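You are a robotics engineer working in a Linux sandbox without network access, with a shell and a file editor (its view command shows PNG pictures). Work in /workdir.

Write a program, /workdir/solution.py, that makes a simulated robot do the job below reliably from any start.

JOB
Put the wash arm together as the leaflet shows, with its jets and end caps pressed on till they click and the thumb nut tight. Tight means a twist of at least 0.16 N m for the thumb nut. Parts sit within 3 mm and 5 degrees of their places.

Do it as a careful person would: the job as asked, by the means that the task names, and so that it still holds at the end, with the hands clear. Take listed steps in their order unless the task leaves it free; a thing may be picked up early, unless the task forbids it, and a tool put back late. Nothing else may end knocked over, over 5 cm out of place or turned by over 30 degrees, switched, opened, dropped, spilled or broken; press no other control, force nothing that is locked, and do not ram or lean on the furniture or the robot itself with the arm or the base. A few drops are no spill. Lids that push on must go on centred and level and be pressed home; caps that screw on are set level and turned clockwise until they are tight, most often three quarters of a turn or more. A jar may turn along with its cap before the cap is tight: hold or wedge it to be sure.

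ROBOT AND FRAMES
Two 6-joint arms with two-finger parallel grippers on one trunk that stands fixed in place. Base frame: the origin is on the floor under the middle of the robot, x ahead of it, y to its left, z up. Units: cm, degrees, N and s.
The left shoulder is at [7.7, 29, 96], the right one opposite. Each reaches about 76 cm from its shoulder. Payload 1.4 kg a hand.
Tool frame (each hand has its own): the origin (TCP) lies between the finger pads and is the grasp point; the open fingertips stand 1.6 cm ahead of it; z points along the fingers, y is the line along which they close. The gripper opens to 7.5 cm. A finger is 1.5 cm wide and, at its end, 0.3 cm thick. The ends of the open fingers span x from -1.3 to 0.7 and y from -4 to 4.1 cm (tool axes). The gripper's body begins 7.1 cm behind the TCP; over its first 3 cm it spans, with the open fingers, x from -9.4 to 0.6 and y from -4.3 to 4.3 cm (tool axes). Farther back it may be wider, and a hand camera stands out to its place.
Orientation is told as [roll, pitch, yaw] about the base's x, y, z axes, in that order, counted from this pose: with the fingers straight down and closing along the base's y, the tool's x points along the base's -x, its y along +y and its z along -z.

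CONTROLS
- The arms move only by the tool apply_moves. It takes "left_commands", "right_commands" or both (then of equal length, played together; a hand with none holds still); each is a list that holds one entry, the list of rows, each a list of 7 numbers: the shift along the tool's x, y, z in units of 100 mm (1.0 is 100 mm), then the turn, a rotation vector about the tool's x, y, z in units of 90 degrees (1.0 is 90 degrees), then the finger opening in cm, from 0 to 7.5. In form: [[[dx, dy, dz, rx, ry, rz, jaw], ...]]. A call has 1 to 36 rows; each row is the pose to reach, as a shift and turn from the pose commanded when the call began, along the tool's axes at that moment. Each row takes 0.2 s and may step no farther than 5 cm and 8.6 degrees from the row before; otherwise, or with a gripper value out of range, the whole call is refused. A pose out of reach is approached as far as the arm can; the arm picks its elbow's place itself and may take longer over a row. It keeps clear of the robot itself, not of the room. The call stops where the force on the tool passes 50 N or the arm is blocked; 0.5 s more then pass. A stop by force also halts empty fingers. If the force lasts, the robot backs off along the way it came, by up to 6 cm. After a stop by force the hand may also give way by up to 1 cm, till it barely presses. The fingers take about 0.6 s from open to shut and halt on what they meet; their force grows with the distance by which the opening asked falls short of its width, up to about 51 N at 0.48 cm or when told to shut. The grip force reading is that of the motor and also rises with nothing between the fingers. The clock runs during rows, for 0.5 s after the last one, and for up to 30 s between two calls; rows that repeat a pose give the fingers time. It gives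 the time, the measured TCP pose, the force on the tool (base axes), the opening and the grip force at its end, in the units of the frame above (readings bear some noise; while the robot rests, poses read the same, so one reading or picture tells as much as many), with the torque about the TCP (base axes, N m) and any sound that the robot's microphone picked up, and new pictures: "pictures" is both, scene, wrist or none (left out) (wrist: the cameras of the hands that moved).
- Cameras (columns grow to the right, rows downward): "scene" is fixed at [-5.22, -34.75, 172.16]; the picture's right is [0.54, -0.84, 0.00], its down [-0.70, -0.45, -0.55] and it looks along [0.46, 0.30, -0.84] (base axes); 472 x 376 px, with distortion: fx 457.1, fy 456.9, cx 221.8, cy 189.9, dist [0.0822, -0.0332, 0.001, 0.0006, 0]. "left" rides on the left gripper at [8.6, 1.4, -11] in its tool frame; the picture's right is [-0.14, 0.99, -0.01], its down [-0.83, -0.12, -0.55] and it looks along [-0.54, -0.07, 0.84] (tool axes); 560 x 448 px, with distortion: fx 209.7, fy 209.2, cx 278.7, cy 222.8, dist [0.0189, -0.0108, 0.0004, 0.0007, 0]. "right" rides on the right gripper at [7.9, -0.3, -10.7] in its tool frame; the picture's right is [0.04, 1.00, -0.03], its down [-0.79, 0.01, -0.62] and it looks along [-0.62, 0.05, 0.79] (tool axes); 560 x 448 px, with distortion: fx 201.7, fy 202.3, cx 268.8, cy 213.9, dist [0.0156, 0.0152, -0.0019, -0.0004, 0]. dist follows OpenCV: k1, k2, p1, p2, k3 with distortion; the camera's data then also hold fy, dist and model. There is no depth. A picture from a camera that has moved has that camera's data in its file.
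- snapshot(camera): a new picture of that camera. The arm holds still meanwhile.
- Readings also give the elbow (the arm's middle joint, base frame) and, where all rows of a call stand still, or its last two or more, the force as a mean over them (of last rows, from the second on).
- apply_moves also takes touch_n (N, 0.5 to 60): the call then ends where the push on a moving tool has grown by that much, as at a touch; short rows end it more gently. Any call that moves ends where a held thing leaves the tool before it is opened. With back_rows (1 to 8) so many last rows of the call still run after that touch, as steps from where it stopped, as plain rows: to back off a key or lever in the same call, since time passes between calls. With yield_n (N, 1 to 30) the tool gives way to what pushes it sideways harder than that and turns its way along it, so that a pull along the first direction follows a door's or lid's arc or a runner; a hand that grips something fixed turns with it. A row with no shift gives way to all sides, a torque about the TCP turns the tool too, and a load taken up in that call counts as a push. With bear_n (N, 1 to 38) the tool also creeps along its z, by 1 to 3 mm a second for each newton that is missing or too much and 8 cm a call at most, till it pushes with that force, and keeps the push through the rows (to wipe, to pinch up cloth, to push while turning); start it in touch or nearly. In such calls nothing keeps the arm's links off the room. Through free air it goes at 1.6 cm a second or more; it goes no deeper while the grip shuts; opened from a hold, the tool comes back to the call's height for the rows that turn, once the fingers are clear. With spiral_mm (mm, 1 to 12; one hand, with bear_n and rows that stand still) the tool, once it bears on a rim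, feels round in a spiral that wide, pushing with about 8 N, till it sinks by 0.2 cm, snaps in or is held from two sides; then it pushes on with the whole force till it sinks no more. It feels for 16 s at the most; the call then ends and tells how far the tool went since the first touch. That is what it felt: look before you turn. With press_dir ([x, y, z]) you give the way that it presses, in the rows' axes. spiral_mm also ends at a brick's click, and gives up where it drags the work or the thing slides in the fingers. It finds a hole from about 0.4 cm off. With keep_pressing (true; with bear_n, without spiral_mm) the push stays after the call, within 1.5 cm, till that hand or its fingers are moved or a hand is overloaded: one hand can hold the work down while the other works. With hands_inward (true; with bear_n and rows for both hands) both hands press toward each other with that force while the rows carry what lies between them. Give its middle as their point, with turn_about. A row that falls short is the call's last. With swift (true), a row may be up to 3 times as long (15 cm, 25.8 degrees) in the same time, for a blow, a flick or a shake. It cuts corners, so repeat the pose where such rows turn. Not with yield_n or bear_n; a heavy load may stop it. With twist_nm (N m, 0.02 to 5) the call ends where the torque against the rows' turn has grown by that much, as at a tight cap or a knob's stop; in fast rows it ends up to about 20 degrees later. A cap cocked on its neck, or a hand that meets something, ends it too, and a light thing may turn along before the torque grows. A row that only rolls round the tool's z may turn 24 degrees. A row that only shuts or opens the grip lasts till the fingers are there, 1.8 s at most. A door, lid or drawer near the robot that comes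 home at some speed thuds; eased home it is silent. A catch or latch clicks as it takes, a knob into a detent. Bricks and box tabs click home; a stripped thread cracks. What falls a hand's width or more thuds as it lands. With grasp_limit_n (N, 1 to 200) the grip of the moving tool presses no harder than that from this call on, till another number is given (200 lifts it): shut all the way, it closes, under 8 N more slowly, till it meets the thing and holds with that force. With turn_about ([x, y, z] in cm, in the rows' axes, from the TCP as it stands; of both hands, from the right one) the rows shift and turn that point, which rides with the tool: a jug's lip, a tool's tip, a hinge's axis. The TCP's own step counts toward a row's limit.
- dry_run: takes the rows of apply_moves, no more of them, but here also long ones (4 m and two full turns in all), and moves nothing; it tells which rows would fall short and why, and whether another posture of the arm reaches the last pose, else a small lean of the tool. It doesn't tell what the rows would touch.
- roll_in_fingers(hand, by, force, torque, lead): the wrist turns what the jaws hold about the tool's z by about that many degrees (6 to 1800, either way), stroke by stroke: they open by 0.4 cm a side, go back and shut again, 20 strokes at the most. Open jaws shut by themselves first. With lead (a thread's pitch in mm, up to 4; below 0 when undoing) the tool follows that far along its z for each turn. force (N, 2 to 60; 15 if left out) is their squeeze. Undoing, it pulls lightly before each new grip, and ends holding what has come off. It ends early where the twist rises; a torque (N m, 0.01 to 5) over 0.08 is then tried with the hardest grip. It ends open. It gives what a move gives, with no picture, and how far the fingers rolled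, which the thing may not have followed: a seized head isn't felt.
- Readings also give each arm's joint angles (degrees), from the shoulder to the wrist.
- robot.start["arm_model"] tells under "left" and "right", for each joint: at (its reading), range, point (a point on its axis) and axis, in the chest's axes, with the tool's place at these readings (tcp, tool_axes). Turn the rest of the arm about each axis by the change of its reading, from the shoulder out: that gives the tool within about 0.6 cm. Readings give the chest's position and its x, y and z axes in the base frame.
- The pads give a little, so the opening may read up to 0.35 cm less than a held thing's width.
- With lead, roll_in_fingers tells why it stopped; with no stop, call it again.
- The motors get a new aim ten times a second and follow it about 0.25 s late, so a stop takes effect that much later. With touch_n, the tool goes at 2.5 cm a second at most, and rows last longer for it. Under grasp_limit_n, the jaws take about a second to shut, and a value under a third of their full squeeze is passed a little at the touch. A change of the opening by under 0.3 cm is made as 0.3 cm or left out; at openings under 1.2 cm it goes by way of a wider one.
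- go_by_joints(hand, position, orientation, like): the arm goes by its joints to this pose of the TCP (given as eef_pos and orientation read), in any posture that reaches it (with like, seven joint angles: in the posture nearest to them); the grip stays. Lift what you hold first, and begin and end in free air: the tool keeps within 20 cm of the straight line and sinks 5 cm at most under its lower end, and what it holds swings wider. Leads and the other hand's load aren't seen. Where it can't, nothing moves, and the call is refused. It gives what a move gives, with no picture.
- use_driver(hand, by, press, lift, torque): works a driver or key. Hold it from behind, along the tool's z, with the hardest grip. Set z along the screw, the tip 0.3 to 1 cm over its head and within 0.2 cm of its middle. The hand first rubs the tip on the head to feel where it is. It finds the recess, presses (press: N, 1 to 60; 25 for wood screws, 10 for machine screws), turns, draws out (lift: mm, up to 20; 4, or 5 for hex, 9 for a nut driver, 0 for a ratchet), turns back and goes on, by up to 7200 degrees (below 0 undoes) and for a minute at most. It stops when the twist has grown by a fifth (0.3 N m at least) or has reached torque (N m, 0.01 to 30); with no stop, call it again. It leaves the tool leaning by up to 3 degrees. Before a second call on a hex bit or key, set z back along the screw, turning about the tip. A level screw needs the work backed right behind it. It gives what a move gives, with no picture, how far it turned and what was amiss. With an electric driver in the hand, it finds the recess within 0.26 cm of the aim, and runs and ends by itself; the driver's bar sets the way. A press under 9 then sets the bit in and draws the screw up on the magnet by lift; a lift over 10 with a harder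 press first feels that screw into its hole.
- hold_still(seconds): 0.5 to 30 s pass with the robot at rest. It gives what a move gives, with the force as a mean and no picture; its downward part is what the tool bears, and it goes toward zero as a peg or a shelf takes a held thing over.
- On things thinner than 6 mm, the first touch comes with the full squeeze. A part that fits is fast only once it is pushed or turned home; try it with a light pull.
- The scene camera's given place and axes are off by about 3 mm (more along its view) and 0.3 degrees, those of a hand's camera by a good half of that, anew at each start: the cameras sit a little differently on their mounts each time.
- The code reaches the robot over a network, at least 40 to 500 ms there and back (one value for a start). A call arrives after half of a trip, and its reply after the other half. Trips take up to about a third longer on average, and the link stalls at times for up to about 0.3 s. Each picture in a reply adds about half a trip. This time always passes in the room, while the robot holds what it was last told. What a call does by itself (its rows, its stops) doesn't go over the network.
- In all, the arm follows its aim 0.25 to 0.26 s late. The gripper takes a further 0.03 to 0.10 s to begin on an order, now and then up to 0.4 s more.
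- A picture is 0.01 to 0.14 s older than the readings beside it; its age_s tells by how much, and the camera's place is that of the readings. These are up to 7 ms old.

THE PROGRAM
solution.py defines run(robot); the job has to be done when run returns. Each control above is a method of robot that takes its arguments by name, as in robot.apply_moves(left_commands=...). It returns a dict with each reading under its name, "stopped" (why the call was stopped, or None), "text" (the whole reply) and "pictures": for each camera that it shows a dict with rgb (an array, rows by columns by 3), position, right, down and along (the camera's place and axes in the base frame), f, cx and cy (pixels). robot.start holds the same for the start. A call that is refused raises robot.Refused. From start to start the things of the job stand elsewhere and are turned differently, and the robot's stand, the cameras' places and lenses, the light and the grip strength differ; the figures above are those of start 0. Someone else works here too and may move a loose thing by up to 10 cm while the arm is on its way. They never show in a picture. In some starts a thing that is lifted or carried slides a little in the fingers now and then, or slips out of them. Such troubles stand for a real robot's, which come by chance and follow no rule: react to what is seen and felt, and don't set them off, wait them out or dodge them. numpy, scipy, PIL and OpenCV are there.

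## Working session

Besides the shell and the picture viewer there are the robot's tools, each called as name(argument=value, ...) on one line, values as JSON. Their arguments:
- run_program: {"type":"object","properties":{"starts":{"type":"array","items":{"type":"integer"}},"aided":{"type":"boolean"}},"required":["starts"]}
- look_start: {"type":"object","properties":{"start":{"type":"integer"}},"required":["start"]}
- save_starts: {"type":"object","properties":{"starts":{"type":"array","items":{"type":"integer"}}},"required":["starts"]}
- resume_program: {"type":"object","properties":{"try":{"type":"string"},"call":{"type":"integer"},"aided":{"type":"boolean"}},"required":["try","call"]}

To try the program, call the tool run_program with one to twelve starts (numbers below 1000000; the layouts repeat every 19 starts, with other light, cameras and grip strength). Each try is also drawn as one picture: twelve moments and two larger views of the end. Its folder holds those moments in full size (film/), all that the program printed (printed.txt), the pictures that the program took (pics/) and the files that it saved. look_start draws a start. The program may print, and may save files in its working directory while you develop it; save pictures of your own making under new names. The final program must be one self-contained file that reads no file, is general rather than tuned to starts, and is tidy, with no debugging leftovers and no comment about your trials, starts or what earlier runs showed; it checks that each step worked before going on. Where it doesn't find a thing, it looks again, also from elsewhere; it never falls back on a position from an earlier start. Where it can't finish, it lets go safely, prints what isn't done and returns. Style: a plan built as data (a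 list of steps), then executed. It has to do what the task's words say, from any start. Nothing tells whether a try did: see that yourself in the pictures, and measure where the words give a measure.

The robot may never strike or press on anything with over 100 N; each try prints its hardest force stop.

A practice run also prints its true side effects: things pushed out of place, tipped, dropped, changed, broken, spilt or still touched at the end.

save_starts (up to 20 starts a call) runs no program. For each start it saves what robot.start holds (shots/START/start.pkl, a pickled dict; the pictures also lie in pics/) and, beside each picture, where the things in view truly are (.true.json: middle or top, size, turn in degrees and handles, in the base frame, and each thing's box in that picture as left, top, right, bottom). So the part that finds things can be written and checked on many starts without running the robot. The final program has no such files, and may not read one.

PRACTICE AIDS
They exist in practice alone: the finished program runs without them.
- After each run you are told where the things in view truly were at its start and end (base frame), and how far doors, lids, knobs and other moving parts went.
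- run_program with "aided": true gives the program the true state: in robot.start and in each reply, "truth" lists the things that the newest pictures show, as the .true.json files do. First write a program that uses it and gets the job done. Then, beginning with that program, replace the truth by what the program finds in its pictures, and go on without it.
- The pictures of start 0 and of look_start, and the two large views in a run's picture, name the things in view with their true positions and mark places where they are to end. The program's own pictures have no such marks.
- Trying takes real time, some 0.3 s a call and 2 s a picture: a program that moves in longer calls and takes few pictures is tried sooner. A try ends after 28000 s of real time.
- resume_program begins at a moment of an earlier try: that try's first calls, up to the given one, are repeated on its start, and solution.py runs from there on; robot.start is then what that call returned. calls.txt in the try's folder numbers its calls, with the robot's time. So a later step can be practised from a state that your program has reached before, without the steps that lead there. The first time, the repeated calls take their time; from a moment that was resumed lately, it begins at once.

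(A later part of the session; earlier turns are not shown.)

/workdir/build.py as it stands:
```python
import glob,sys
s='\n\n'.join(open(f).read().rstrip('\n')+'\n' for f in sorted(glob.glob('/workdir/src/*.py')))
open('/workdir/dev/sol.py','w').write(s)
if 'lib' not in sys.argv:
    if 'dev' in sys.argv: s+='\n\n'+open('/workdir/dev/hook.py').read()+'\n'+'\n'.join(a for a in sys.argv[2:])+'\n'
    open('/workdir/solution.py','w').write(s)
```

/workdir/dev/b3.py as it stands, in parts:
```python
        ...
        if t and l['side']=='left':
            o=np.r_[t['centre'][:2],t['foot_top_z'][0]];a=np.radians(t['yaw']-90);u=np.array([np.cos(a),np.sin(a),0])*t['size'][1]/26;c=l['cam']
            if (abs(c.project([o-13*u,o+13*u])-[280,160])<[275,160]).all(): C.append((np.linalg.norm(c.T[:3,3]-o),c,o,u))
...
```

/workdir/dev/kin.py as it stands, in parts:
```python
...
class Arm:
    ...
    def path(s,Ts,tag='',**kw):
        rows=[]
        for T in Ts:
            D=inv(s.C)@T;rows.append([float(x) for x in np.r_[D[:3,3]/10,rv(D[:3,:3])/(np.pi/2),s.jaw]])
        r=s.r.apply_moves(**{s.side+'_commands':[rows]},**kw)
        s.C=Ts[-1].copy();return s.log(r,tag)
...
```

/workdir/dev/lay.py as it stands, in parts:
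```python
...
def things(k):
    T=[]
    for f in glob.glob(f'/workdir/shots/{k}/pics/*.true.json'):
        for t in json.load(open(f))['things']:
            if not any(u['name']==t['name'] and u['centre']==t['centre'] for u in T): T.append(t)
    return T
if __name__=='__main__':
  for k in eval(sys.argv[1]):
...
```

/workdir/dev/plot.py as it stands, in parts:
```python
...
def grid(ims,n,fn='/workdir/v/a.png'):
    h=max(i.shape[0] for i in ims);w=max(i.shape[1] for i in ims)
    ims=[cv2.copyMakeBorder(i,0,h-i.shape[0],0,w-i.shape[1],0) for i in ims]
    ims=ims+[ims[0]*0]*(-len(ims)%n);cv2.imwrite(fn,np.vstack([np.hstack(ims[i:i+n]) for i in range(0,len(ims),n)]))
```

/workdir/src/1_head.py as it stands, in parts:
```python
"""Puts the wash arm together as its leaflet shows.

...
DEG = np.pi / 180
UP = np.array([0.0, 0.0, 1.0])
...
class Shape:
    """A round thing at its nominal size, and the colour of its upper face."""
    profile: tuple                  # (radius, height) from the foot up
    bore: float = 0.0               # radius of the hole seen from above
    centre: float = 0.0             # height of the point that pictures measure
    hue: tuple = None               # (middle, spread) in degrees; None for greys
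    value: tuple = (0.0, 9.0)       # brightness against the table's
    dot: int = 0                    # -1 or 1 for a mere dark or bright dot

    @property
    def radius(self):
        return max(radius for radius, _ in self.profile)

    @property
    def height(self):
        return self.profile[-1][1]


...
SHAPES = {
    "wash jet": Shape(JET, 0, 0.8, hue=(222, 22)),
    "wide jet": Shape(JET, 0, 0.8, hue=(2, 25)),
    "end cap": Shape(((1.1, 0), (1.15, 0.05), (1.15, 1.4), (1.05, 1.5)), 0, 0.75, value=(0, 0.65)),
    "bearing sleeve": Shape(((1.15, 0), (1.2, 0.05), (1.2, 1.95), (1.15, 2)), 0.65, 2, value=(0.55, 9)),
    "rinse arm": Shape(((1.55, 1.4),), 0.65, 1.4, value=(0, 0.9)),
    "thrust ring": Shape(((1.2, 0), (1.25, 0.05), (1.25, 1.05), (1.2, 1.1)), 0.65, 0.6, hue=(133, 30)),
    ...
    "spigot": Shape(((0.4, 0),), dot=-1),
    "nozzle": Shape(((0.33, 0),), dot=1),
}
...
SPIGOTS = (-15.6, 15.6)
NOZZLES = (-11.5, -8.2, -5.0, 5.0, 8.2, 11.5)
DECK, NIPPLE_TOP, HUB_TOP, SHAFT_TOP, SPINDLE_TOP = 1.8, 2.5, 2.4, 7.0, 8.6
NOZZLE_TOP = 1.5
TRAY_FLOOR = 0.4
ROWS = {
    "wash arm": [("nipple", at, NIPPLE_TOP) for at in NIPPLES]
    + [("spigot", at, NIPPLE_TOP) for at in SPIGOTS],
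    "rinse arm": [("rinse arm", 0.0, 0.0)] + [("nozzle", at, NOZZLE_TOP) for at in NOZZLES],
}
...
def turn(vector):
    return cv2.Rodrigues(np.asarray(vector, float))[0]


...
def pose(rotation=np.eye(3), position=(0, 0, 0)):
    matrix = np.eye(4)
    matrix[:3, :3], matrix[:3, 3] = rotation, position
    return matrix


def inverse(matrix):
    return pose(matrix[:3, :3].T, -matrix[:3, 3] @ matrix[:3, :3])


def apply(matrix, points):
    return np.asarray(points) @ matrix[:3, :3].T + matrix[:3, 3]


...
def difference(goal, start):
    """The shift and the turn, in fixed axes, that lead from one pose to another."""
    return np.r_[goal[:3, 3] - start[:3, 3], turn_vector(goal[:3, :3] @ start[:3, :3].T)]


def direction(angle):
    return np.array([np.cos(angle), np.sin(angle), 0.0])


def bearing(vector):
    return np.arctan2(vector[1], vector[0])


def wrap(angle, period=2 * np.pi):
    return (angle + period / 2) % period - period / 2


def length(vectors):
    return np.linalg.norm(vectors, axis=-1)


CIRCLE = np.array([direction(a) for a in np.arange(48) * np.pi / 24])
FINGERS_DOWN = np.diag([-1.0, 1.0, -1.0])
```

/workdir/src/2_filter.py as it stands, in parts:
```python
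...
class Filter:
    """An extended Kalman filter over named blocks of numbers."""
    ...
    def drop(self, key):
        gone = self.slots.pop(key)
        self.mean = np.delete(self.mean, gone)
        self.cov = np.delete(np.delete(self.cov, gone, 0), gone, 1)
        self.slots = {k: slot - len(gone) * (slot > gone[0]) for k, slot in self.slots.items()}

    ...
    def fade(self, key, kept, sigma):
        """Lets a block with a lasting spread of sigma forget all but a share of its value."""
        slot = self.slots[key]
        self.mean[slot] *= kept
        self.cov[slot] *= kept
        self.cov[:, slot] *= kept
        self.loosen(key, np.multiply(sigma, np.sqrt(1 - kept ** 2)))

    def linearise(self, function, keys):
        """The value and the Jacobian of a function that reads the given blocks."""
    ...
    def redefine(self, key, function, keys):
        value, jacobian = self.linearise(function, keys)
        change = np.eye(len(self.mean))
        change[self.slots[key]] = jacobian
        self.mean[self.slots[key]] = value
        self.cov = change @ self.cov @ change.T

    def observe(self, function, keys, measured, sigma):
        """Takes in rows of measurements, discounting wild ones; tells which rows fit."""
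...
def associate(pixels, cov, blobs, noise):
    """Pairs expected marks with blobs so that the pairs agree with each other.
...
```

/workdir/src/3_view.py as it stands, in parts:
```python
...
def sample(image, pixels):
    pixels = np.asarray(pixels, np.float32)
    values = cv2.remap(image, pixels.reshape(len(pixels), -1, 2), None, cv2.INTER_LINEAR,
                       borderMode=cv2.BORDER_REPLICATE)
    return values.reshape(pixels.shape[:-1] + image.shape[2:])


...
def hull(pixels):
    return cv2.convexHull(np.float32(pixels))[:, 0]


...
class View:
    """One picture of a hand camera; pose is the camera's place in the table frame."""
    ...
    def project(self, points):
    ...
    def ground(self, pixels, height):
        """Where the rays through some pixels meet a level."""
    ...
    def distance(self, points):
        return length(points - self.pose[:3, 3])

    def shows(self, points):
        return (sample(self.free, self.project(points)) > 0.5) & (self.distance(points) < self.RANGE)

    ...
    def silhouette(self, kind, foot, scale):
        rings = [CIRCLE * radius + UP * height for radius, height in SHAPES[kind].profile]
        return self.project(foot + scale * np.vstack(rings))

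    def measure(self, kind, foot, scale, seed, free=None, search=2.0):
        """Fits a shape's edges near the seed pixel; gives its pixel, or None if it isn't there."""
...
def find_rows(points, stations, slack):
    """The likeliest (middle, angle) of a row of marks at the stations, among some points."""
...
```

View /workdir/v/a.png

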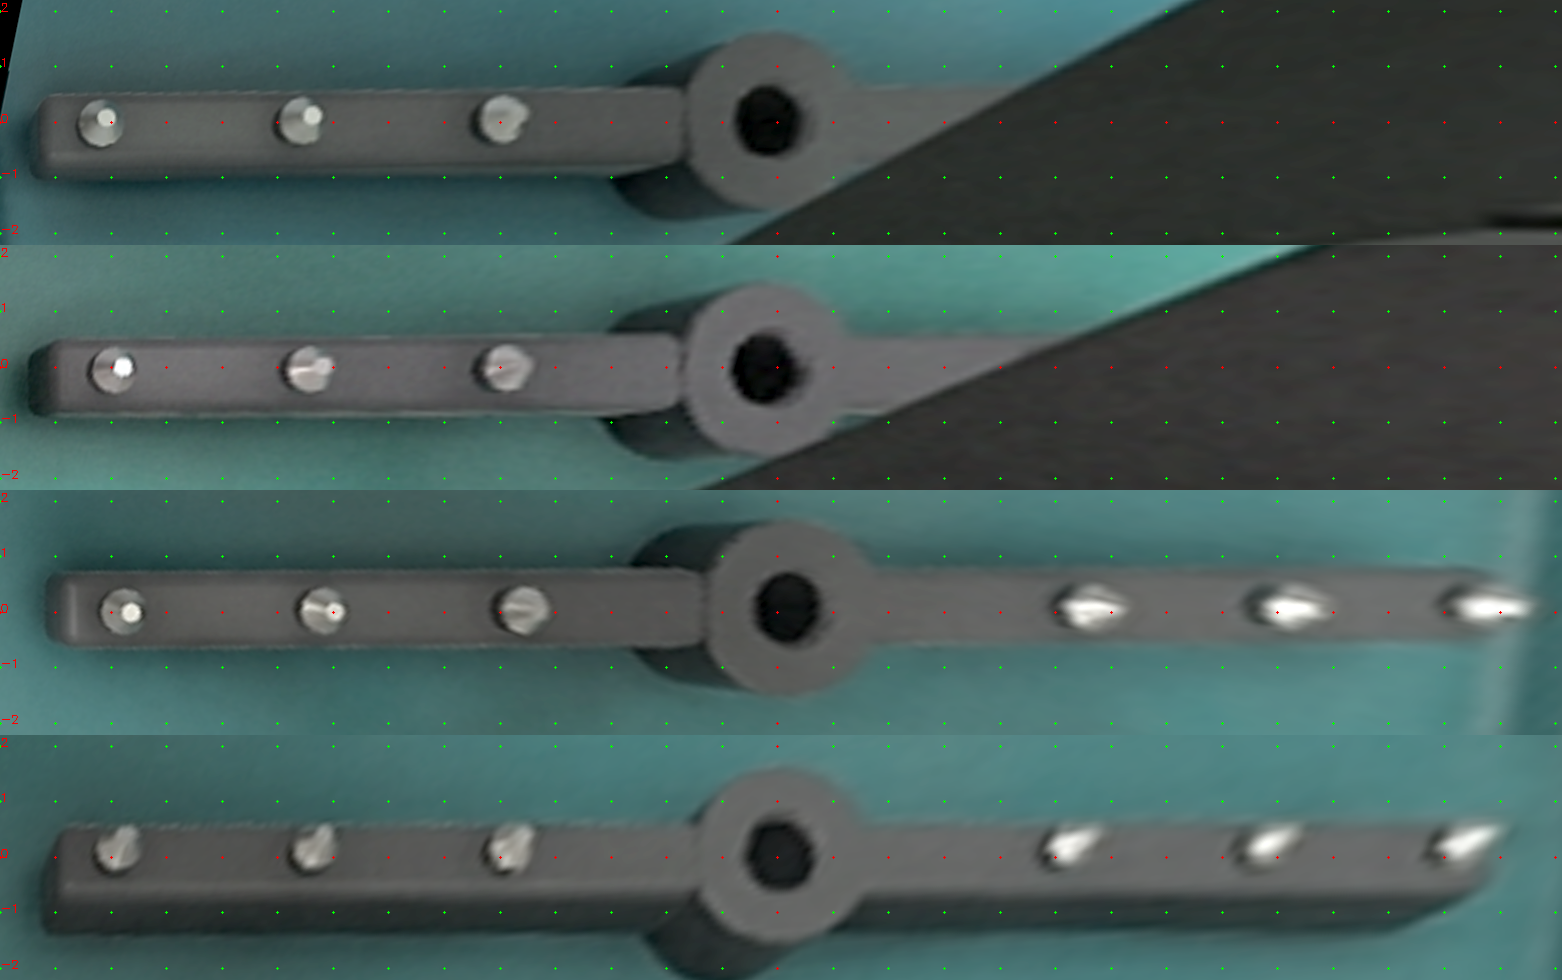

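```bash
cd /workdir && python3 - <<'E'
p='src/1_head.py';s=open(p).read()
s=s.replace('Shape(((1.55, 1.4),), 0.65, 1.4,','Shape(((1.58, 1.5),), 0.65, 1.5,').replace('"nozzle": Shape(((0.33, 0),), dot=1)','"nozzle": Shape(((0.42, 0), (0.17, 0.35)), 0, 0.1, dot=1)')
s=s.replace('(-11.5, -8.2, -5.0, 5.0, 8.2, 11.5)','(-12.0, -8.4, -4.8, 4.8, 8.4, 12.0)').replace('NOZZLE_TOP','NOZZLE_FOOT')
open(p,'w').write(s)
E
cat > src/4_model.py <<'E'
# ---------------------------------------------------------------- the arms' geometry

class Linkage:
    """One arm's kinematics, both as its motors read them and as they truly are."""
    JOINTS = [0, 1, 3, 4, 5, 6]
    FIELD = np.array([0.15] * 3 + [0.1 * DEG] * 3)

    def __init__(self, side, start, state):
        model, chest = start["arm_model"][side], np.array(start["chest position"])
        self.side, self.state = side, state
        self.zero = np.radians(model["at"])[self.JOINTS]
        self.limits = np.radians(model["range"])[self.JOINTS]
        self.pivots = np.array(model["point"])[self.JOINTS] + chest
        self.axes = np.array(model["axis"])[self.JOINTS]
        self.axes /= length(self.axes)[:, None]
        axes = Rotation.from_matrix(np.transpose(model["tool_axes"])).as_matrix()
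        self.home = pose(axes, model["tcp"] + chest)
        self.base = self.pivots[0] * [1, 1, 0]
        errors = {
            "offsets": np.array([1.0, 2.5, 3.0, 4.5, 2.0, 2.0]) * DEG,
            "sag": [0.02, 0.02],
            "base": [0.8, 0.5, 0.8, 0.8 * DEG, 0.8 * DEG],
            "field": self.FIELD,
            "play": [0.3 * DEG],
            "mount": [0.2] * 3 + [0.2 * DEG] * 3,
        }
        for name, sigma in errors.items():
            state.add((side, name), 0, sigma)
        self.keys = [(side, name) for name in errors] + ["table"]
        self.memo = None, None

    def forward(self, joints):
        """The pose that the motors read at these joint angles, and its Jacobian."""
        chain, axes, pivots = np.eye(4), [], []
        for axis, pivot, angle in zip(self.axes, self.pivots, joints - self.zero):
            axes.append(chain[:3, :3] @ axis)
            pivots.append(apply(chain, pivot))
            rotation = turn(axis * angle)
            chain = chain @ pose(rotation, pivot - rotation @ pivot)
        chain = chain @ self.home
        return chain, np.hstack([np.cross(axes, chain[:3, 3] - pivots), axes]).T

    def true(self, joints):
        """The tool's true pose in the table frame, and its Jacobian."""
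        blocks = [self.state[key] for key in self.keys]
        inputs = np.concatenate([joints] + blocks).tobytes()
        if inputs != self.memo[0]:
            offsets, sag, base, field_error, play, _, table = blocks
            levers = self.forward(joints)[1][2, 1:3] / 40
            tool, jacobian = self.forward(joints + offsets + np.r_[play, sag * levers, 0, 0, 0])
            tilt = turn(np.r_[base[3:], 0])
            tool = pose(tilt, base[:3] + self.pivots[0] - tilt @ self.pivots[0] - UP * table) @ tool
            tool = pose(turn(field_error[3:]) @ tool[:3, :3], tool[:3, 3] + field_error[:3])
            self.memo = inputs, (tool, jacobian)
        return self.memo[1]

    def solve(self, goal, joints, model=None):
        """Joint angles near the given ones that bring the tool to a pose, or None."""
        for _ in range(30):
            tool, jacobian = (model or self.true)(joints)
            error = difference(goal, tool)
            if np.abs(error).max() < 1e-4:
                return joints
            step = np.linalg.solve(jacobian, error)
            joints = joints + step * min(1, 0.3 / np.abs(step).max())
        return None

    def read(self, reply):
        """The tool's pose as a reply gives it, and the joint angles that agree with it."""
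        rotation = Rotation.from_euler("xyz", reply[f"{self.side}_orientation"], degrees=True)
        tool = pose(rotation.as_matrix() @ FINGERS_DOWN, reply[f"{self.side}_eef_pos"])
        joints = np.radians(reply[f"{self.side}_joint angles"])[self.JOINTS]
        rough, jacobian = self.forward(joints)
        weight = np.repeat([0.05 ** 2, 1.0], 3)
        normal = jacobian.T * weight @ jacobian + np.eye(6)
        return tool, joints + np.linalg.solve(normal, jacobian.T * weight @ difference(tool, rough))
E
cat > src/5_world.py <<'E'
# ---------------------------------------------------------------- the things on the table

@dataclass(eq=False)
class Thing:
    """A rigid thing; the filter holds its foot's x, y, z and its angle under this key."""
    name: str
    marks: list                     # (shape, place along the thing, height)
    holder: object = None           # the arm that carries it
    grip: np.ndarray = None         # from the table frame at the grasp to tool axes
    level: float = None             # the height of what it stands on, once that is sure
    trust: float = 0.0
    seen: list = field(default_factory=list)    # its marks found in the last picture
    missed: list = field(default_factory=list)  # those that should have been found


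class World:
    """All that is known of the table and the things on it."""

    def __init__(self, start):
        self.state = Filter()
        self.state.add("table", start["chest position"][2] - 22, [2.0])
        self.state.add("scale", 1, [0.05])
        self.things = []
        self.views = []

    @property
    def scale(self):
        return self.state["scale"][0]

    def named(self, name):
        return sorted((thing for thing in self.things if thing.name == name), key=lambda t: -t.trust)

    def place(self, thing):
        """A thing's foot and angle in the table frame."""
        block = self.state[thing]
        if thing.holder is None:
            return block
        frame = thing.holder.tool() @ thing.grip
        return np.r_[apply(frame, block[:3]), bearing(frame[:3, :3] @ direction(block[3]))]

    def point(self, thing, along=0.0, height=0.0):
        """A point of a thing, given at the thing's nominal size, in the table frame."""
        block = self.state[thing]
        point = block[:3] + self.scale * (direction(block[3]) * along + UP * height)
        return point if thing.holder is None else apply(thing.holder.tool() @ thing.grip, point)

    def centre(self, thing, mark):
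        kind, along, height = mark
        return self.point(thing, along, height + SHAPES[kind].centre)

    def add(self, name, foot, angle=0.0, marks=None):
        thing = Thing(name, list(marks or ROWS.get(name, [(name, 0.0, 0.0)])))
        height, spread = (0.0, 0.0) if name == "wash arm" else (0.8 * TRAY_FLOOR, 0.2)
        self.state.add(thing, np.r_[foot[:2], height, angle], [3, 3, spread, 0.2])
        self.things.append(thing)
        return thing

    def remove(self, thing):
        self.things.remove(thing)
        self.state.drop(thing)

    def attach(self, thing, arm):
        """From now on the thing rides with an arm's tool."""
        grip = inverse(arm.tool())

        def carried():
            frame, block = inverse(arm.tool() @ grip), self.state[thing]
            return np.r_[apply(frame, block[:3]), block[3] + frame[1, 0]]

        self.state.redefine(thing, carried, arm.links.keys + [thing])
        thing.holder, thing.grip = arm, grip

    def detach(self, thing):
        self.state.redefine(thing, lambda: self.place(thing), thing.holder.links.keys + [thing])
        thing.holder = None

    def look(self, arm, picture):
        """Takes in a picture of an arm's camera."""
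        view = View(picture, arm.mount(), arm.width)
        view.pose = arm.tool() @ arm.mount()
        blobs = view.blobs()
        marks = self.expected(view, [t for t in self.things if t.holder in (None, arm)])
        for thing in self.things:
            thing.seen, thing.missed = [], []
        self.take_in(arm, view, marks, self.match(arm, view, blobs, marks)[1])
        for thing in self.things:
            if thing.seen or thing.missed:
                share = len(thing.seen) / len(thing.seen + thing.missed)
                weight = min(2, 30 / view.distance(self.point(thing))) ** 2
                thing.trust = min(thing.trust + (1 if share > 0.5 else -0.7) * weight, 8)
        for thing in self.things[:]:
            if thing.trust < 0 and thing.holder is None and thing.name != "wash arm":
                self.remove(thing)
        for name in ROWS:
            if not self.named(name):
                self.find_row(arm, view, blobs, name, ROWS[name])
        self.find_parts(arm, view, blobs)
        self.settle_levels()
        return view

    def expected(self, view, things):
        marks = [(thing, mark) for thing in things for mark in thing.marks]
        return [(thing, mark) for thing, mark in marks
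                if view.shows(self.centre(thing, mark) + CIRCLE[::12] * 0.2).any()]

    def predictor(self, arm, view, marks):
        """A function that gives the marks' pixels, and the blocks that it reads."""
        def pixels():
            view.pose = arm.tool() @ arm.mount()
            return view.project([self.centre(thing, mark) for thing, mark in marks])

        return pixels, arm.links.keys + ["scale"] + [thing for thing, _ in marks]

    def match(self, arm, view, blobs, marks):
        if not marks:
            return 0.0, []
        pixels, jacobian = self.state.linearise(*self.predictor(arm, view, marks))
        noise = [0.8 + 0.12 * view.focal[0] * SHAPES[mark[0]].radius / view.distance(self.centre(thing, mark))
                 for thing, mark in marks]
        return associate(pixels.reshape(-1, 2), jacobian @ self.state.cov @ jacobian.T,
                         [blobs[mark[0]] for _, mark in marks], np.array(noise))

    def take_in(self, arm, view, marks, seeds):
        """Measures marks near their seed pixels, the nearest first, and updates the filter."""
        free, found = view.free.copy(), []
        ranges = [view.distance(self.centre(*pair)) for pair in marks]
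        for index in np.argsort(ranges):
            thing, mark = marks[index]
            kind, foot, seed = mark[0], self.point(thing, *mark[1:]), seeds[index]
            pixel = view.measure(kind, foot, self.scale, seed, free)
            outline = view.silhouette(kind, foot, self.scale) + seed - view.project(self.centre(thing, mark))
            clear = sample(free, outline).mean()
            if pixel is not None:
                sigma = (0.2 + 0.012 * ranges[index]) * (2 - clear) + 0.7 * (kind == "nozzle")
                found.append((marks[index], pixel, [sigma]))
            elif clear > 0.8:
                thing.missed.append(mark)
            if not SHAPES[kind].dot and (pixel is not None or thing.holder):
                edge = np.int32(hull(outline).round())
                cv2.polylines(cv2.fillConvexPoly(free, edge, 0), [edge], True, 0, 3)
        if found:
            pairs, pixels, sigmas = zip(*found)
            fits = self.state.observe(*self.predictor(arm, view, pairs), pixels, np.array(sigmas))
            for (thing, mark), fit in zip(pairs, fits):
                (thing.seen if fit else thing.missed).append(mark)
        view.pose = arm.tool() @ arm.mount()

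    def find_row(self, arm, view, blobs, name, marks):
        """Searches a whole picture for the wash arm or the rinse arm; adds it if it shows."""
        heights = {kind: height + SHAPES[kind].centre for kind, _, height in marks}
        points = np.vstack([view.ground(blobs[kind], height) for kind, height in heights.items()])
        best, best_score = None, 0.0
        for middle, angle in find_rows(points, sorted({along for _, along, _ in marks}), 0.2):
            thing = self.add(name, middle, angle, marks)
            pairs = self.expected(view, [thing])
            score, seeds = self.match(arm, view, blobs, pairs)
            count = sum(view.measure(mark[0], self.point(thing, *mark[1:]), self.scale, seed) is not None
                        for (_, mark), seed in zip(pairs, seeds))
            self.remove(thing)
            if count >= 0.8 * len(marks) and score > max(best_score, 3.5 * len(marks)):
                best, best_score = (middle, angle, seeds), score
        if best is None:
            return None
        thing = self.add(name, *best[:2], marks)
        thing.trust = 2
        self.take_in(arm, view, self.expected(view, [thing]), best[2])
        return thing

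    def find_parts(self, arm, view, blobs):
        """Adds the small parts that a picture shows where none was known."""
        marks, seeds = [], []
        for kind, shape in SHAPES.items():
            if shape.dot or kind in ROWS:
                continue
            for seed, centre in zip(blobs[kind], view.ground(blobs[kind], TRAY_FLOOR + shape.centre)):
                foot = centre - UP * shape.centre
                near = [thing for thing in self.things if self.gap(thing, foot) < 0.8 * shape.radius]
                if any(thing.name in ROWS or not thing.missed for thing in near):
                    continue
                pixel = view.measure(kind, foot, self.scale, seed)
                if pixel is not None and not self.explained(view, pixel):
                    for thing in near:
                        self.remove(thing)
                    thing = self.add(kind, foot)
                    thing.trust = min(2, 30 / view.distance(foot)) ** 2 / 2
                    marks.append((thing, thing.marks[0]))
                    seeds.append(pixel)
        self.take_in(arm, view, marks, seeds)

    def explained(self, view, pixel):
        """Whether a pixel lies on a mark that this picture has shown."""
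        return any(cv2.pointPolygonTest(hull(view.silhouette(mark[0], self.point(thing, *mark[1:]), self.scale)),
                                        tuple(pixel), True) > -1
                   for thing in self.things for mark in (thing.marks if thing.holder else thing.seen))

    def gap(self, thing, point):
        """The level distance from a thing's edge to a point."""
        half, radius = FOOTPRINTS.get(thing.name) or (0.0, SHAPES[thing.name].radius)
        place = self.place(thing)
        offset, axis = (point - place[:3]) * [1, 1, 0], direction(place[3])
        along = np.clip(offset @ axis, -half * self.scale, half * self.scale)
        return length(offset - np.multiply.outer(along, axis)) - radius * self.scale

    def settle_levels(self):
        """Sets loose things on the tray's floor or on the table once it is sure which."""
        for thing in self.things:
            if thing.level is None and thing.holder is None and thing.name != "wash arm":
                height, sigma = self.state[thing][2], self.state.sigma(thing)[2]
                odds = TRAY_FLOOR * (height - TRAY_FLOOR / 2) / sigma ** 2
                if abs(odds) > 7:
                    thing.level = TRAY_FLOOR * (odds > 0)
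                    self.state.observe(lambda: self.state[thing][2], [thing], thing.level, 0.02)
E
python3 - <<'E'
p='/workdir/src/1_head.py';s=open(p).read()
s=s.replace('TRAY_FLOOR = 0.4\n','TRAY_FLOOR = 0.4\nFOOTPRINTS = {"wash arm": (15.6, 2.6), "rinse arm": (12.0, 1.2)}    # half length, half width\n')
open(p,'w').write(s)
E
cat > src/6_arm.py <<'E'
class Arm:
    def __init__(self, robot, side, world):
        self.robot, self.side, self.world = robot, side, world
        self.links = Linkage(side, robot.start, world.state)
        self.commanded, self.joints = self.links.read(robot.start)
        picture = robot.start["pictures"][side]
        axes = Rotation.from_matrix(np.c_[picture["right"], picture["down"], picture["along"]])
        self.bracket = inverse(self.links.forward(self.joints)[0]) @ pose(axes.as_matrix(), picture["position"])
        self.width = self.jaw = min(robot.start[f"{side}_width"], 7.5)

    def tool(self):
        return self.links.true(self.joints)[0]

    def mount(self):
        error = self.world.state[self.side, "mount"]
        return self.bracket @ pose(turn(error[3:]), error[:3])

    def note(self, reply):
        before, self.joints = self.joints, self.links.read(reply)[1]
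        self.width = reply[f"{self.side}_width"]
        travel = length(self.joints - before)
        self.world.state.fade((self.side, "field"), np.exp(-0.01 - travel / 0.8), Linkage.FIELD)
        self.world.state.fade((self.side, "play"), 0.3, [0.3 * DEG])
E
cat > dev/c1.py <<'E'
import sys,pickle,time,types;sys.path.insert(0,'/workdir/dev')
from sol import *
from plot import grid
np.set_printoptions(suppress=True,linewidth=200,precision=2)
def draw(W,v,rgb):
    im=cv2.resize(rgb[...,::-1],None,fx=1.,fy=1.)
    for t in W.things:
        for m in t.marks:
            p=v.project(W.centre(t,m));c=(0,255,0) if m in t.seen else (0,0,255) if m in t.missed else (0,255,255)
            cv2.circle(im,tuple(np.int32(p*8)),12,c,-1,cv2.LINE_AA,3)
            if t.name not in ROWS: cv2.putText(im,t.name.split()[-1][0] if 'jet' not in t.name else t.name[1],tuple(np.int32(p+6)),0,.4,c)
    return im
def compare(W,TR):
    A=[];B=[];false=[];T=list(TR)
    for t in sorted(W.things,key=lambda t:-t.trust):
        p=W.point(t);c=[u for u in T if u['name']==t.name and np.hypot(*(p[:2]-u['centre'][:2]))<3]
        if c: u=min(c,key=lambda u:np.hypot(*(p[:2]-u['centre'][:2])));T.remove(u);A.append(complex(*p[:2]));B.append(complex(*u['centre'][:2]))
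        else: false.append((t.name.split()[-1],*map(int,p[:2]),round(float(t.trust),1)))
    A,B=np.array(A),np.array(B)
    if len(A)<3: return 'FAIL',false
    k=np.polyfit(A,B,1);e=abs(np.polyval(k,A)-B)
    w=[u for u in TR if u['name']=='wash arm'][0]
    return 'missing',[u['name'] for u in T],'false',false,'err %.2f max %.2f mapscale %.3f s %.3f/%.3f table %.2f'%(e.mean(),e.max(),abs(k[0]),W.scale*abs(k[0]),w['size'][0]/35,W.state['table'][0]-w['foot_top_z'][0]),'lev',''.join('?' if t.level is None else str(int(t.level>0)) for t in W.things)
if __name__=='__main__':
  for k in eval(sys.argv[1]):
    st,L=pickle.load(open(f'/workdir/runs/010_start{k}/log.pkl','rb'));robot=types.SimpleNamespace(start=st)
    W=World(st);arms={s:Arm(robot,s,W) for s in('left','right')};TR={};ims=[];t0=time.time();when={}
    for l in L:
        A=arms[l['side']];A.note(l['r'])
        if l['r']['pictures']:
            for t in l['r']['truth']:
                if t['name'] in SHAPES or t['name'] in ROWS: TR[t['name'],tuple(t['centre'])]=t
            v=W.look(A,l['r']['pictures'][l['side']]);ims.append(draw(W,v,l['r']['pictures'][l['side']]['rgb']))
            for n in ROWS:
                if W.named(n): when.setdefault(n[0],len(ims))
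            if len(ims)==10: print(k,'survey',when,*compare(W,TR.values()))
    print(k,'end %.1fs'%((time.time()-t0)/len(ims)),*compare(W,TR.values()))
    if len(sys.argv)>2: grid([ims[i] for i in eval(sys.argv[2])],3)
E
python3 build.py lib && python3 dev/c1.py "[1000,1001,1012]" "[0,1,3,4,5,8]"
```

```text
1000 survey {'w': 4} missing ['rinse arm'] false [('jet', 41, -21, 1.4), ('jet', 54, -20, 1.0), ('jet', 44, -22, 0.6), ('jet', 56, -24, 0.5)] err 0.21 max 0.39 mapscale 1.007 s 1.037/1.060 table -1.17 lev ????????????1??11?
1000 end 0.5s missing ['rinse arm'] false [('jet', 41, -21, 4.5), ('jet', 53, -20, 1.7), ('jet', 55, -24, 1.6), ('jet', 44, -22, 0.6)] err 0.15 max 0.22 mapscale 1.004 s 1.039/1.060 table -0.76 lev 11????111????111??
1001 survey {'r': 2, 'w': 4} missing [] false [('jet', 52, -29, 0.6), ('jet', 35, -31, 0.2)] err 0.05 max 0.10 mapscale 0.998 s 0.989/0.989 table -0.05 lev 1111?????????????
1001 end 0.5s missing [] false [('jet', 52, -29, 3.1), ('cap', 52, 34, 0.6)] err 0.09 max 0.24 mapscale 1.004 s 0.991/0.989 table -0.26 lev 1111?111?1???111?
1012 survey {'w': 1, 'r': 1} missing [] false [('jet', 52, -24, 1.3), ('jet', 47, -16, 0.7), ('jet', 51, -13, 0.7), ('jet', 52, -19, 0.5), ('cap', 71, 31, 0.3), ('jet', 57, -24, 0.1)] err 0.08 max 0.17 mapscale 1.007 s 1.072/1.074 table 0.59 lev ?1?11????????????????
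1012 end 0.2s missing [] false [('jet', 53, -24, 1.5), ('jet', 58, -22, 1.4), ('jet', 48, -16, 1.3), ('jet', 51, -13, 1.2), ('jet', 52, -19, 0.5), ('cap', 29, 45, 0.5), ('cap', 71, 31, 0.3)] err 0.05 max 0.11 mapscale 1.007 s 1.075/1.074 table 0.51 lev ?1?111?1?11?11?11111??
```

```bash
cd /workdir && python3 dev/c1.py "[1000]" "[0,1,2,3,4,9]"
```

```text
1000 survey {'w': 4} missing ['rinse arm'] false [('jet', 41, -21, 1.4), ('jet', 54, -20, 1.0), ('jet', 44, -22, 0.6), ('jet', 56, -24, 0.5)] err 0.21 max 0.39 mapscale 1.007 s 1.037/1.060 table -1.17 lev ????????????1??11?
1000 end 0.5s missing ['rinse arm'] false [('jet', 41, -21, 4.5), ('jet', 53, -20, 1.7), ('jet', 55, -24, 1.6), ('jet', 44, -22, 0.6)] err 0.15 max 0.22 mapscale 1.004 s 1.039/1.060 table -0.76 lev 11????111????111??
```

View /workdir/v/a.png

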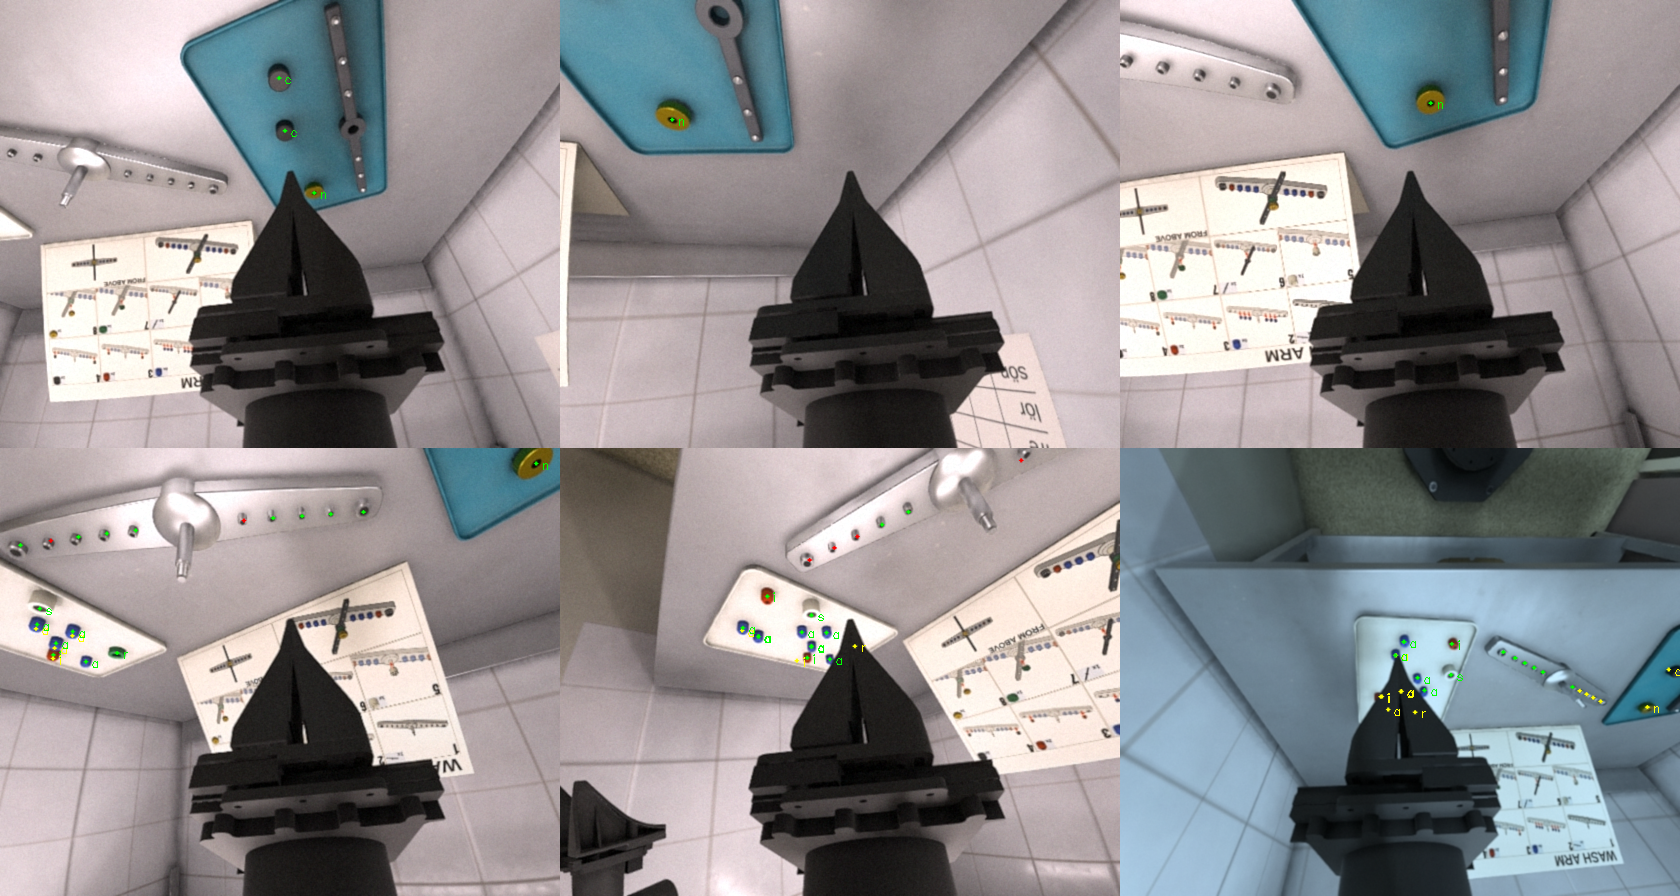

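```bash
cd /workdir && python3 - <<'E'
p='src/5_world.py';s=open(p).read()
s=s.replace('''                if pixel is not None and not self.explained(view, pixel):
                    for thing in near:
                        self.remove(thing)
                    thing = self.add(kind, foot)
''','''                if pixel is not None and not self.explained(view, pixel, marks):
                    for thing in near:
                        self.remove(thing)
                    thing = self.add(kind, view.ground(pixel, TRAY_FLOOR + shape.centre)[0])
''')
a=s.index('    def explained');b=s.index('    def gap')
s=s[:a]+'''    def explained(self, view, pixel, new_marks):
        """Whether a pixel lies on a mark that is accounted for."""
        marks = new_marks + [(thing, mark) for thing in self.things
                             for mark in (thing.marks if thing.holder or thing.name in ROWS else thing.seen)]
        outlines = (view.silhouette(mark[0], self.point(thing, *mark[1:]), self.scale) for thing, mark in marks)
        return any(cv2.pointPolygonTest(hull(outline), tuple(pixel), True) > -1 for outline in outlines)

'''+s[b:]
open(p,'w').write(s)
E
cat > dev/c2.py <<'E'
from c1 import *
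import sol
REC=[]
om=View.measure
def measure(v,kind,foot,scale,seed,free=None,**k):
    v.last=None;r=om(v,kind,foot,scale,seed,free,**k)
    if v.last: CUR.append(dict(v.last,kind=kind,ok=r is not None,tracked=free is not None,pix=r if r is not None else seed,foot=foot.copy(),dist=v.distance(foot)))
    return r
View.measure=measure
for k in eval(sys.argv[1]):
    st,L=pickle.load(open(f'/workdir/runs/010_start{k}/log.pkl','rb'));robot=types.SimpleNamespace(start=st)
    W=World(st);arms={s:Arm(robot,s,W) for s in('left','right')};TR={};R=[];when={};n=0
    for l in L:
        A=arms[l['side']];A.note(l['r'])
        if l['r']['pictures']:
            for t in l['r']['truth']:
                if t['name'] in SHAPES or t['name'] in ROWS: TR[t['name'],tuple(t['centre'])]=t
            CUR=[];pic=l['r']['pictures'][l['side']];v=W.look(A,pic);n+=1
            for nm in ROWS:
                if W.named(nm): when.setdefault(nm[0],n)
            for c in CUR:
                P=[v.project(W.centre(t,m)) for t in W.things for m in t.marks if m[0]==c['kind']]
                c['res']=min((c['pix']-p for p in P),key=length) if P else np.array([99,99]);c['k']=k;c['n']=n
                w=int(max(20,c['radius']*4));c['crop']=cv2.resize(cv2.getRectSubPix(pic['rgb'],(w,w),tuple(map(float,c['pix'])))[...,::-1],(72,72),interpolation=cv2.INTER_CUBIC)
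            R+=CUR
    print(k,when,*compare(W,TR.values()))
    for c in R: c['true']=c['tracked'] if SHAPES[c['kind']].dot else any(u['name']==c['kind'] and np.hypot(*(c['foot'][:2]-u['centre'][:2]))<2.5 for u in TR.values())
    REC+=R
pickle.dump(REC,open('/workdir/v/rec.pkl','wb'))
E
cat > dev/c3.py <<'E'
from c1 import *
REC=pickle.load(open('/workdir/v/rec.pkl','rb'))
for kind in SHAPES:
    for nm,R in(('T',[c for c in REC if c['kind']==kind and c['true'] and c['tracked']]),('F',[c for c in REC if c['kind']==kind and not c['true'] and c['ok'] and not SHAPES[kind].dot])):
        if not R: continue
        print(kind,nm,len(R),'ok %.2f'%np.mean([c['ok'] for c in R]),'res',np.percentile([length(c['res']) for c in R if c['ok']],[50,90,98]).round(1),*[f[:4]+str(np.percentile([wrap(c[f]-(SHAPES[kind].hue or [0])[0],360) if f=='hue' else c[f] for c in R if f in c],[2,50,98]).round(0 if f=='hue' else 2)) for f in('growth','quality','contrast','hue','sat','value','hole') if any(f in c for c in R)])
E
python3 build.py lib && python3 dev/c2.py "[1000,1001,1002,1003,1004,1005,1009,1010,1011,1012,1013,1015]" && python3 dev/c3.py
```

```text
1000 {'w': 4} missing ['rinse arm'] false [('cap', 64, -15, 0.7), ('cap', 30, 42, 0.5)] err 0.16 max 0.25 mapscale 0.996 s 1.041/1.060 table -0.50 lev 11??111?11111???
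1001 {'r': 2, 'w': 4} missing [] false [('cap', 52, 34, 0.6), ('cap', 97, 21, 0.1)] err 0.09 max 0.24 mapscale 1.004 s 0.991/0.989 table -0.30 lev 1111?111?1??111??
1002 {'w': 4} missing ['rinse arm'] false [('cap', 42, 26, 1.1)] err 0.06 max 0.13 mapscale 0.999 s 0.989/0.989 table -0.16 lev 11?111?1111?1??
1003 {'w': 5} missing ['rinse arm'] false [('sleeve', 40, 34, 0.2), ('cap', 58, 67, 0.2), ('cap', 35, 46, 0.1)] err 0.17 max 0.94 mapscale 1.000 s 1.055/1.049 table -0.02 lev ?11?111???1??1???
1004 {'w': 1, 'r': 1} missing [] false [('cap', 23, 74, 0.4), ('cap', 46, -69, 0.3)] err 0.05 max 0.10 mapscale 1.000 s 1.047/1.049 table -0.03 lev ??1?1??1111???11?
1005 {'r': 2, 'w': 4} missing [] false [('cap', 56, 22, 0.1)] err 0.06 max 0.15 mapscale 0.999 s 0.961/0.954 table 0.17 lev ?111?111111?111?
1009 {'r': 3, 'w': 4} missing ['end cap'] false [('cap', 53, -47, 0.5), ('cap', 93, 22, 0.2), ('cap', 55, -83, 0.2)] err 0.05 max 0.12 mapscale 1.009 s 1.027/1.026 table 0.11 lev ?????1111111?11???
1010 {'w': 1, 'r': 1} missing ['bearing sleeve'] false [('cap', 75, 44, 0.7), ('cap', 37, -44, 0.6), ('cap', 46, -42, 0.4), ('cap', 84, 11, 0.2), ('cap', 83, 67, 0.2), ('cap', 68, 88, 0.2), ('cap', 31, 47, 0.2)] err 0.07 max 0.16 mapscale 1.004 s 0.924/0.929 table 0.12 lev ????1111111???11?????
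1011 {'w': 1, 'r': 1} missing [] false [('cap', 57, -19, 1.0), ('cap', 47, -44, 0.4), ('cap', 50, 40, 0.1)] err 0.06 max 0.10 mapscale 1.002 s 1.048/1.046 table 0.41 lev ?11??11111111?1???
1012 {'w': 1, 'r': 1} missing [] false [('cap', 40, -70, 0.3), ('cap', 72, 80, 0.2)] err 0.05 max 0.11 mapscale 1.004 s 1.075/1.074 table 0.35 lev ?1?11111111111???
1013 {'w': 1} missing ['rinse arm'] false [('cap', 20, 3, 0.5), ('cap', 51, 30, 0.2), ('cap', 35, 52, 0.1), ('cap', 66, 97, 0.1)] err 0.06 max 0.11 mapscale 1.002 s 0.949/0.949 table 0.34 lev ?11111?111111?????
1015 {'w': 1, 'r': 2} missing [] false [('cap', 95, 21, 0.2)] err 0.19 max 0.72 mapscale 1.006 s 1.055/1.054 table 0.39 lev ?11111111??11?1?
wash jet T 404 ok 0.95 res [0.2 0.6 0.9] grow[-0.72 -0.16  0.37] qual[0.78 0.94 0.98] cont[0.31 0.65 1.09] hue[-7.  0.  7.] sat[0.28 0.49 0.66] valu[0.58 0.83 1.11] hole[0.84 0.91 1.  ]
wash jet F 60 ok 1.00 res [0.  0.3 0.6] grow[-0.58 -0.04  0.19] qual[0.75 0.96 0.99] cont[0.55 0.87 1.17] hue[-5. -0.  5.] sat[0.31 0.44 0.63] valu[0.74 0.81 1.02] hole[0.84 0.9  1.01]
wide jet T 127 ok 0.98 res [0.2 0.5 0.8] grow[-0.61 -0.2   0.3 ] qual[0.78 0.94 0.99] cont[0.3  0.68 1.09] hue[-13.   3.  13.] sat[0.3  0.55 0.75] valu[0.58 0.85 1.09] hole[0.37 0.68 0.88]
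wide jet F 30 ok 1.00 res [0.1 0.4 0.5] grow[-0.41 -0.03  0.82] qual[0.55 0.95 0.98] cont[0.58 0.84 1.27] hue[-9.  5.  9.] sat[0.32 0.46 0.68] valu[0.56 0.77 0.88] hole[0.57 0.75 1.06]
end cap T 147 ok 0.97 res [0.2 1.  1.8] grow[-1.08 -0.29  0.37] qual[0.59 0.95 0.99] cont[0.15 0.43 1.02] hue[-173.  -49.  178.] sat[0.   0.03 0.24] valu[0.21 0.33 0.49] hole[0.85 0.99 1.04]
end cap F 91 ok 1.00 res [0.1 0.5 1.1] grow[-0.96 -0.09  0.62] qual[0.55 0.6  0.98] cont[0.01 0.15 0.92] hue[-176.  -56.  165.] sat[0.01 0.03 0.23] valu[0.26 0.54 0.64] hole[0.81 1.   2.14]
bearing sleeve T 77 ok 0.82 res [0.1 0.7 1.3] grow[-0.7   0.04  0.72] qual[0.37 0.64 0.78] cont[0.18 0.63 1.19] hue[-170.   40.  176.] sat[0.   0.05 0.12] valu[0.85 1.14 1.46] hole[0.19 0.31 0.61]
bearing sleeve F 23 ok 1.00 res [0.1 0.7 0.9] grow[-1.24 -0.58  0.77] qual[0.55 0.6  0.7 ] cont[0.45 0.8  1.08] hue[-159.  110.  166.] sat[0.   0.02 0.28] valu[0.58 0.84 1.29] hole[0.25 0.36 0.74]
rinse arm T 48 ok 1.00 res [0.5 0.9 2. ] grow[-0.38  0.02  0.45] qual[0.6  0.71 0.77] cont[0.13 0.25 0.4 ] hue[-169. -149. -124.] sat[0.02 0.06 0.11] valu[0.35 0.43 0.59] hole[0.19 0.3  0.54]
rinse arm F 24 ok 1.00 res [  0.4 140.  140. ] grow[-1.23  0.55  1.16] qual[0.57 0.63 0.72] cont[0.21 0.3  0.48] hue[-166. -151. -131.] sat[0.03 0.06 0.09] valu[0.39 0.48 0.61] hole[0.17 0.27 0.3 ]
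thrust ring T 91 ok 0.95 res [0.2 0.6 1. ] grow[-0.59 -0.18  0.18] qual[0.49 0.81 0.91] cont[0.2  0.54 1.  ] hue[-18.  -5.   5.] sat[0.3  0.41 0.51] valu[0.46 0.65 0.89] hole[0.22 0.33 0.57]
thrust ring F 16 ok 1.00 res [0.  0.3 0.4] grow[-1.11 -0.14  0.28] qual[0.73 0.83 0.85] cont[0.43 0.65 0.98] hue[-12.  -6.   0.] sat[0.34 0.39 0.45] valu[0.58 0.61 0.89] hole[0.27 0.33 0.42]
thumb nut T 86 ok 0.88 res [0.1 0.4 1.1] grow[-0.74 -0.1   0.24] qual[0.43 0.76 0.84] cont[0.18 0.28 0.46] hue[-9. -2.  4.] sat[0.58 0.7  0.86] valu[0.43 0.61 0.95] hole[0.1  0.19 0.89]
thumb nut F 10 ok 1.00 res [0.  0.5 0.5] grow[-0.88 -0.17  0.21] qual[0.62 0.77 0.86] cont[0.22 0.26 0.42] hue[-6. -4. -3.] sat[0.63 0.68 0.76] valu[0.55 0.73 1.08] hole[0.13 0.45 0.6 ]
nipple T 872 ok 0.94 res [0.3 1.4 3.2] grow[-0.44  0.22  1.51] qual[0.43 0.94 0.99] cont[0.09 0.47 0.96]
spigot T 203 ok 0.98 res [0.5 2.7 4.6] grow[-0.82 -0.04  1.3 ] qual[0.52 0.96 0.99] cont[0.13 0.51 1.09]
nozzle T 239 ok 0.99 res [0.9 2.2 3.8] grow[-1.09 -0.51  0.44] qual[0.64 0.85 0.97] cont[0.3  0.45 0.76]
```

```bash
cd /workdir && cat > dev/c4.py <<'E'
from c1 import *
REC=pickle.load(open('/workdir/v/rec.pkl','rb'));ims=[];rng=np.random.default_rng(0)
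for cond in sys.argv[1:]:
    R=[c for c in REC if eval(cond,dict(c,err=length(c['res'])))];print(cond,len(R))
    R=[R[i] for i in sorted(rng.permutation(len(R))[:44])]
    for c in R:
        im=c['crop'].copy();w=int(max(20,c['radius']*4));cv2.circle(im,(36,36),1,(0,255,0) if c['ok'] else (0,0,255),-1);cv2.circle(im,tuple(np.int32(np.round(35.5-c['res']*72/w))),1,(255,0,255),-1)
        cv2.putText(im,'%d.%d %d'%(c['k']%100,c['n'],c['dist']),(0,9),0,.33,(0,0,255));ims.append(im)
    ims+=[np.zeros((72,72,3),np.uint8)]*(-len(ims)%22)
grid(ims,22)
E
python3 dev/c4.py "kind=='nipple' and tracked and ok and err>1.2" "kind=='nipple' and tracked and not ok" "kind=='spigot' and tracked and err>1.2" "kind in('thumb nut','bearing sleeve','thrust ring') and true and tracked and not ok"
```

```text
kind=='nipple' and tracked and ok and err>1.2 101
kind=='nipple' and tracked and not ok 54
kind=='spigot' and tracked and err>1.2 51
kind in('thumb nut','bearing sleeve','thrust ring') and true and tracked and not ok 29
```

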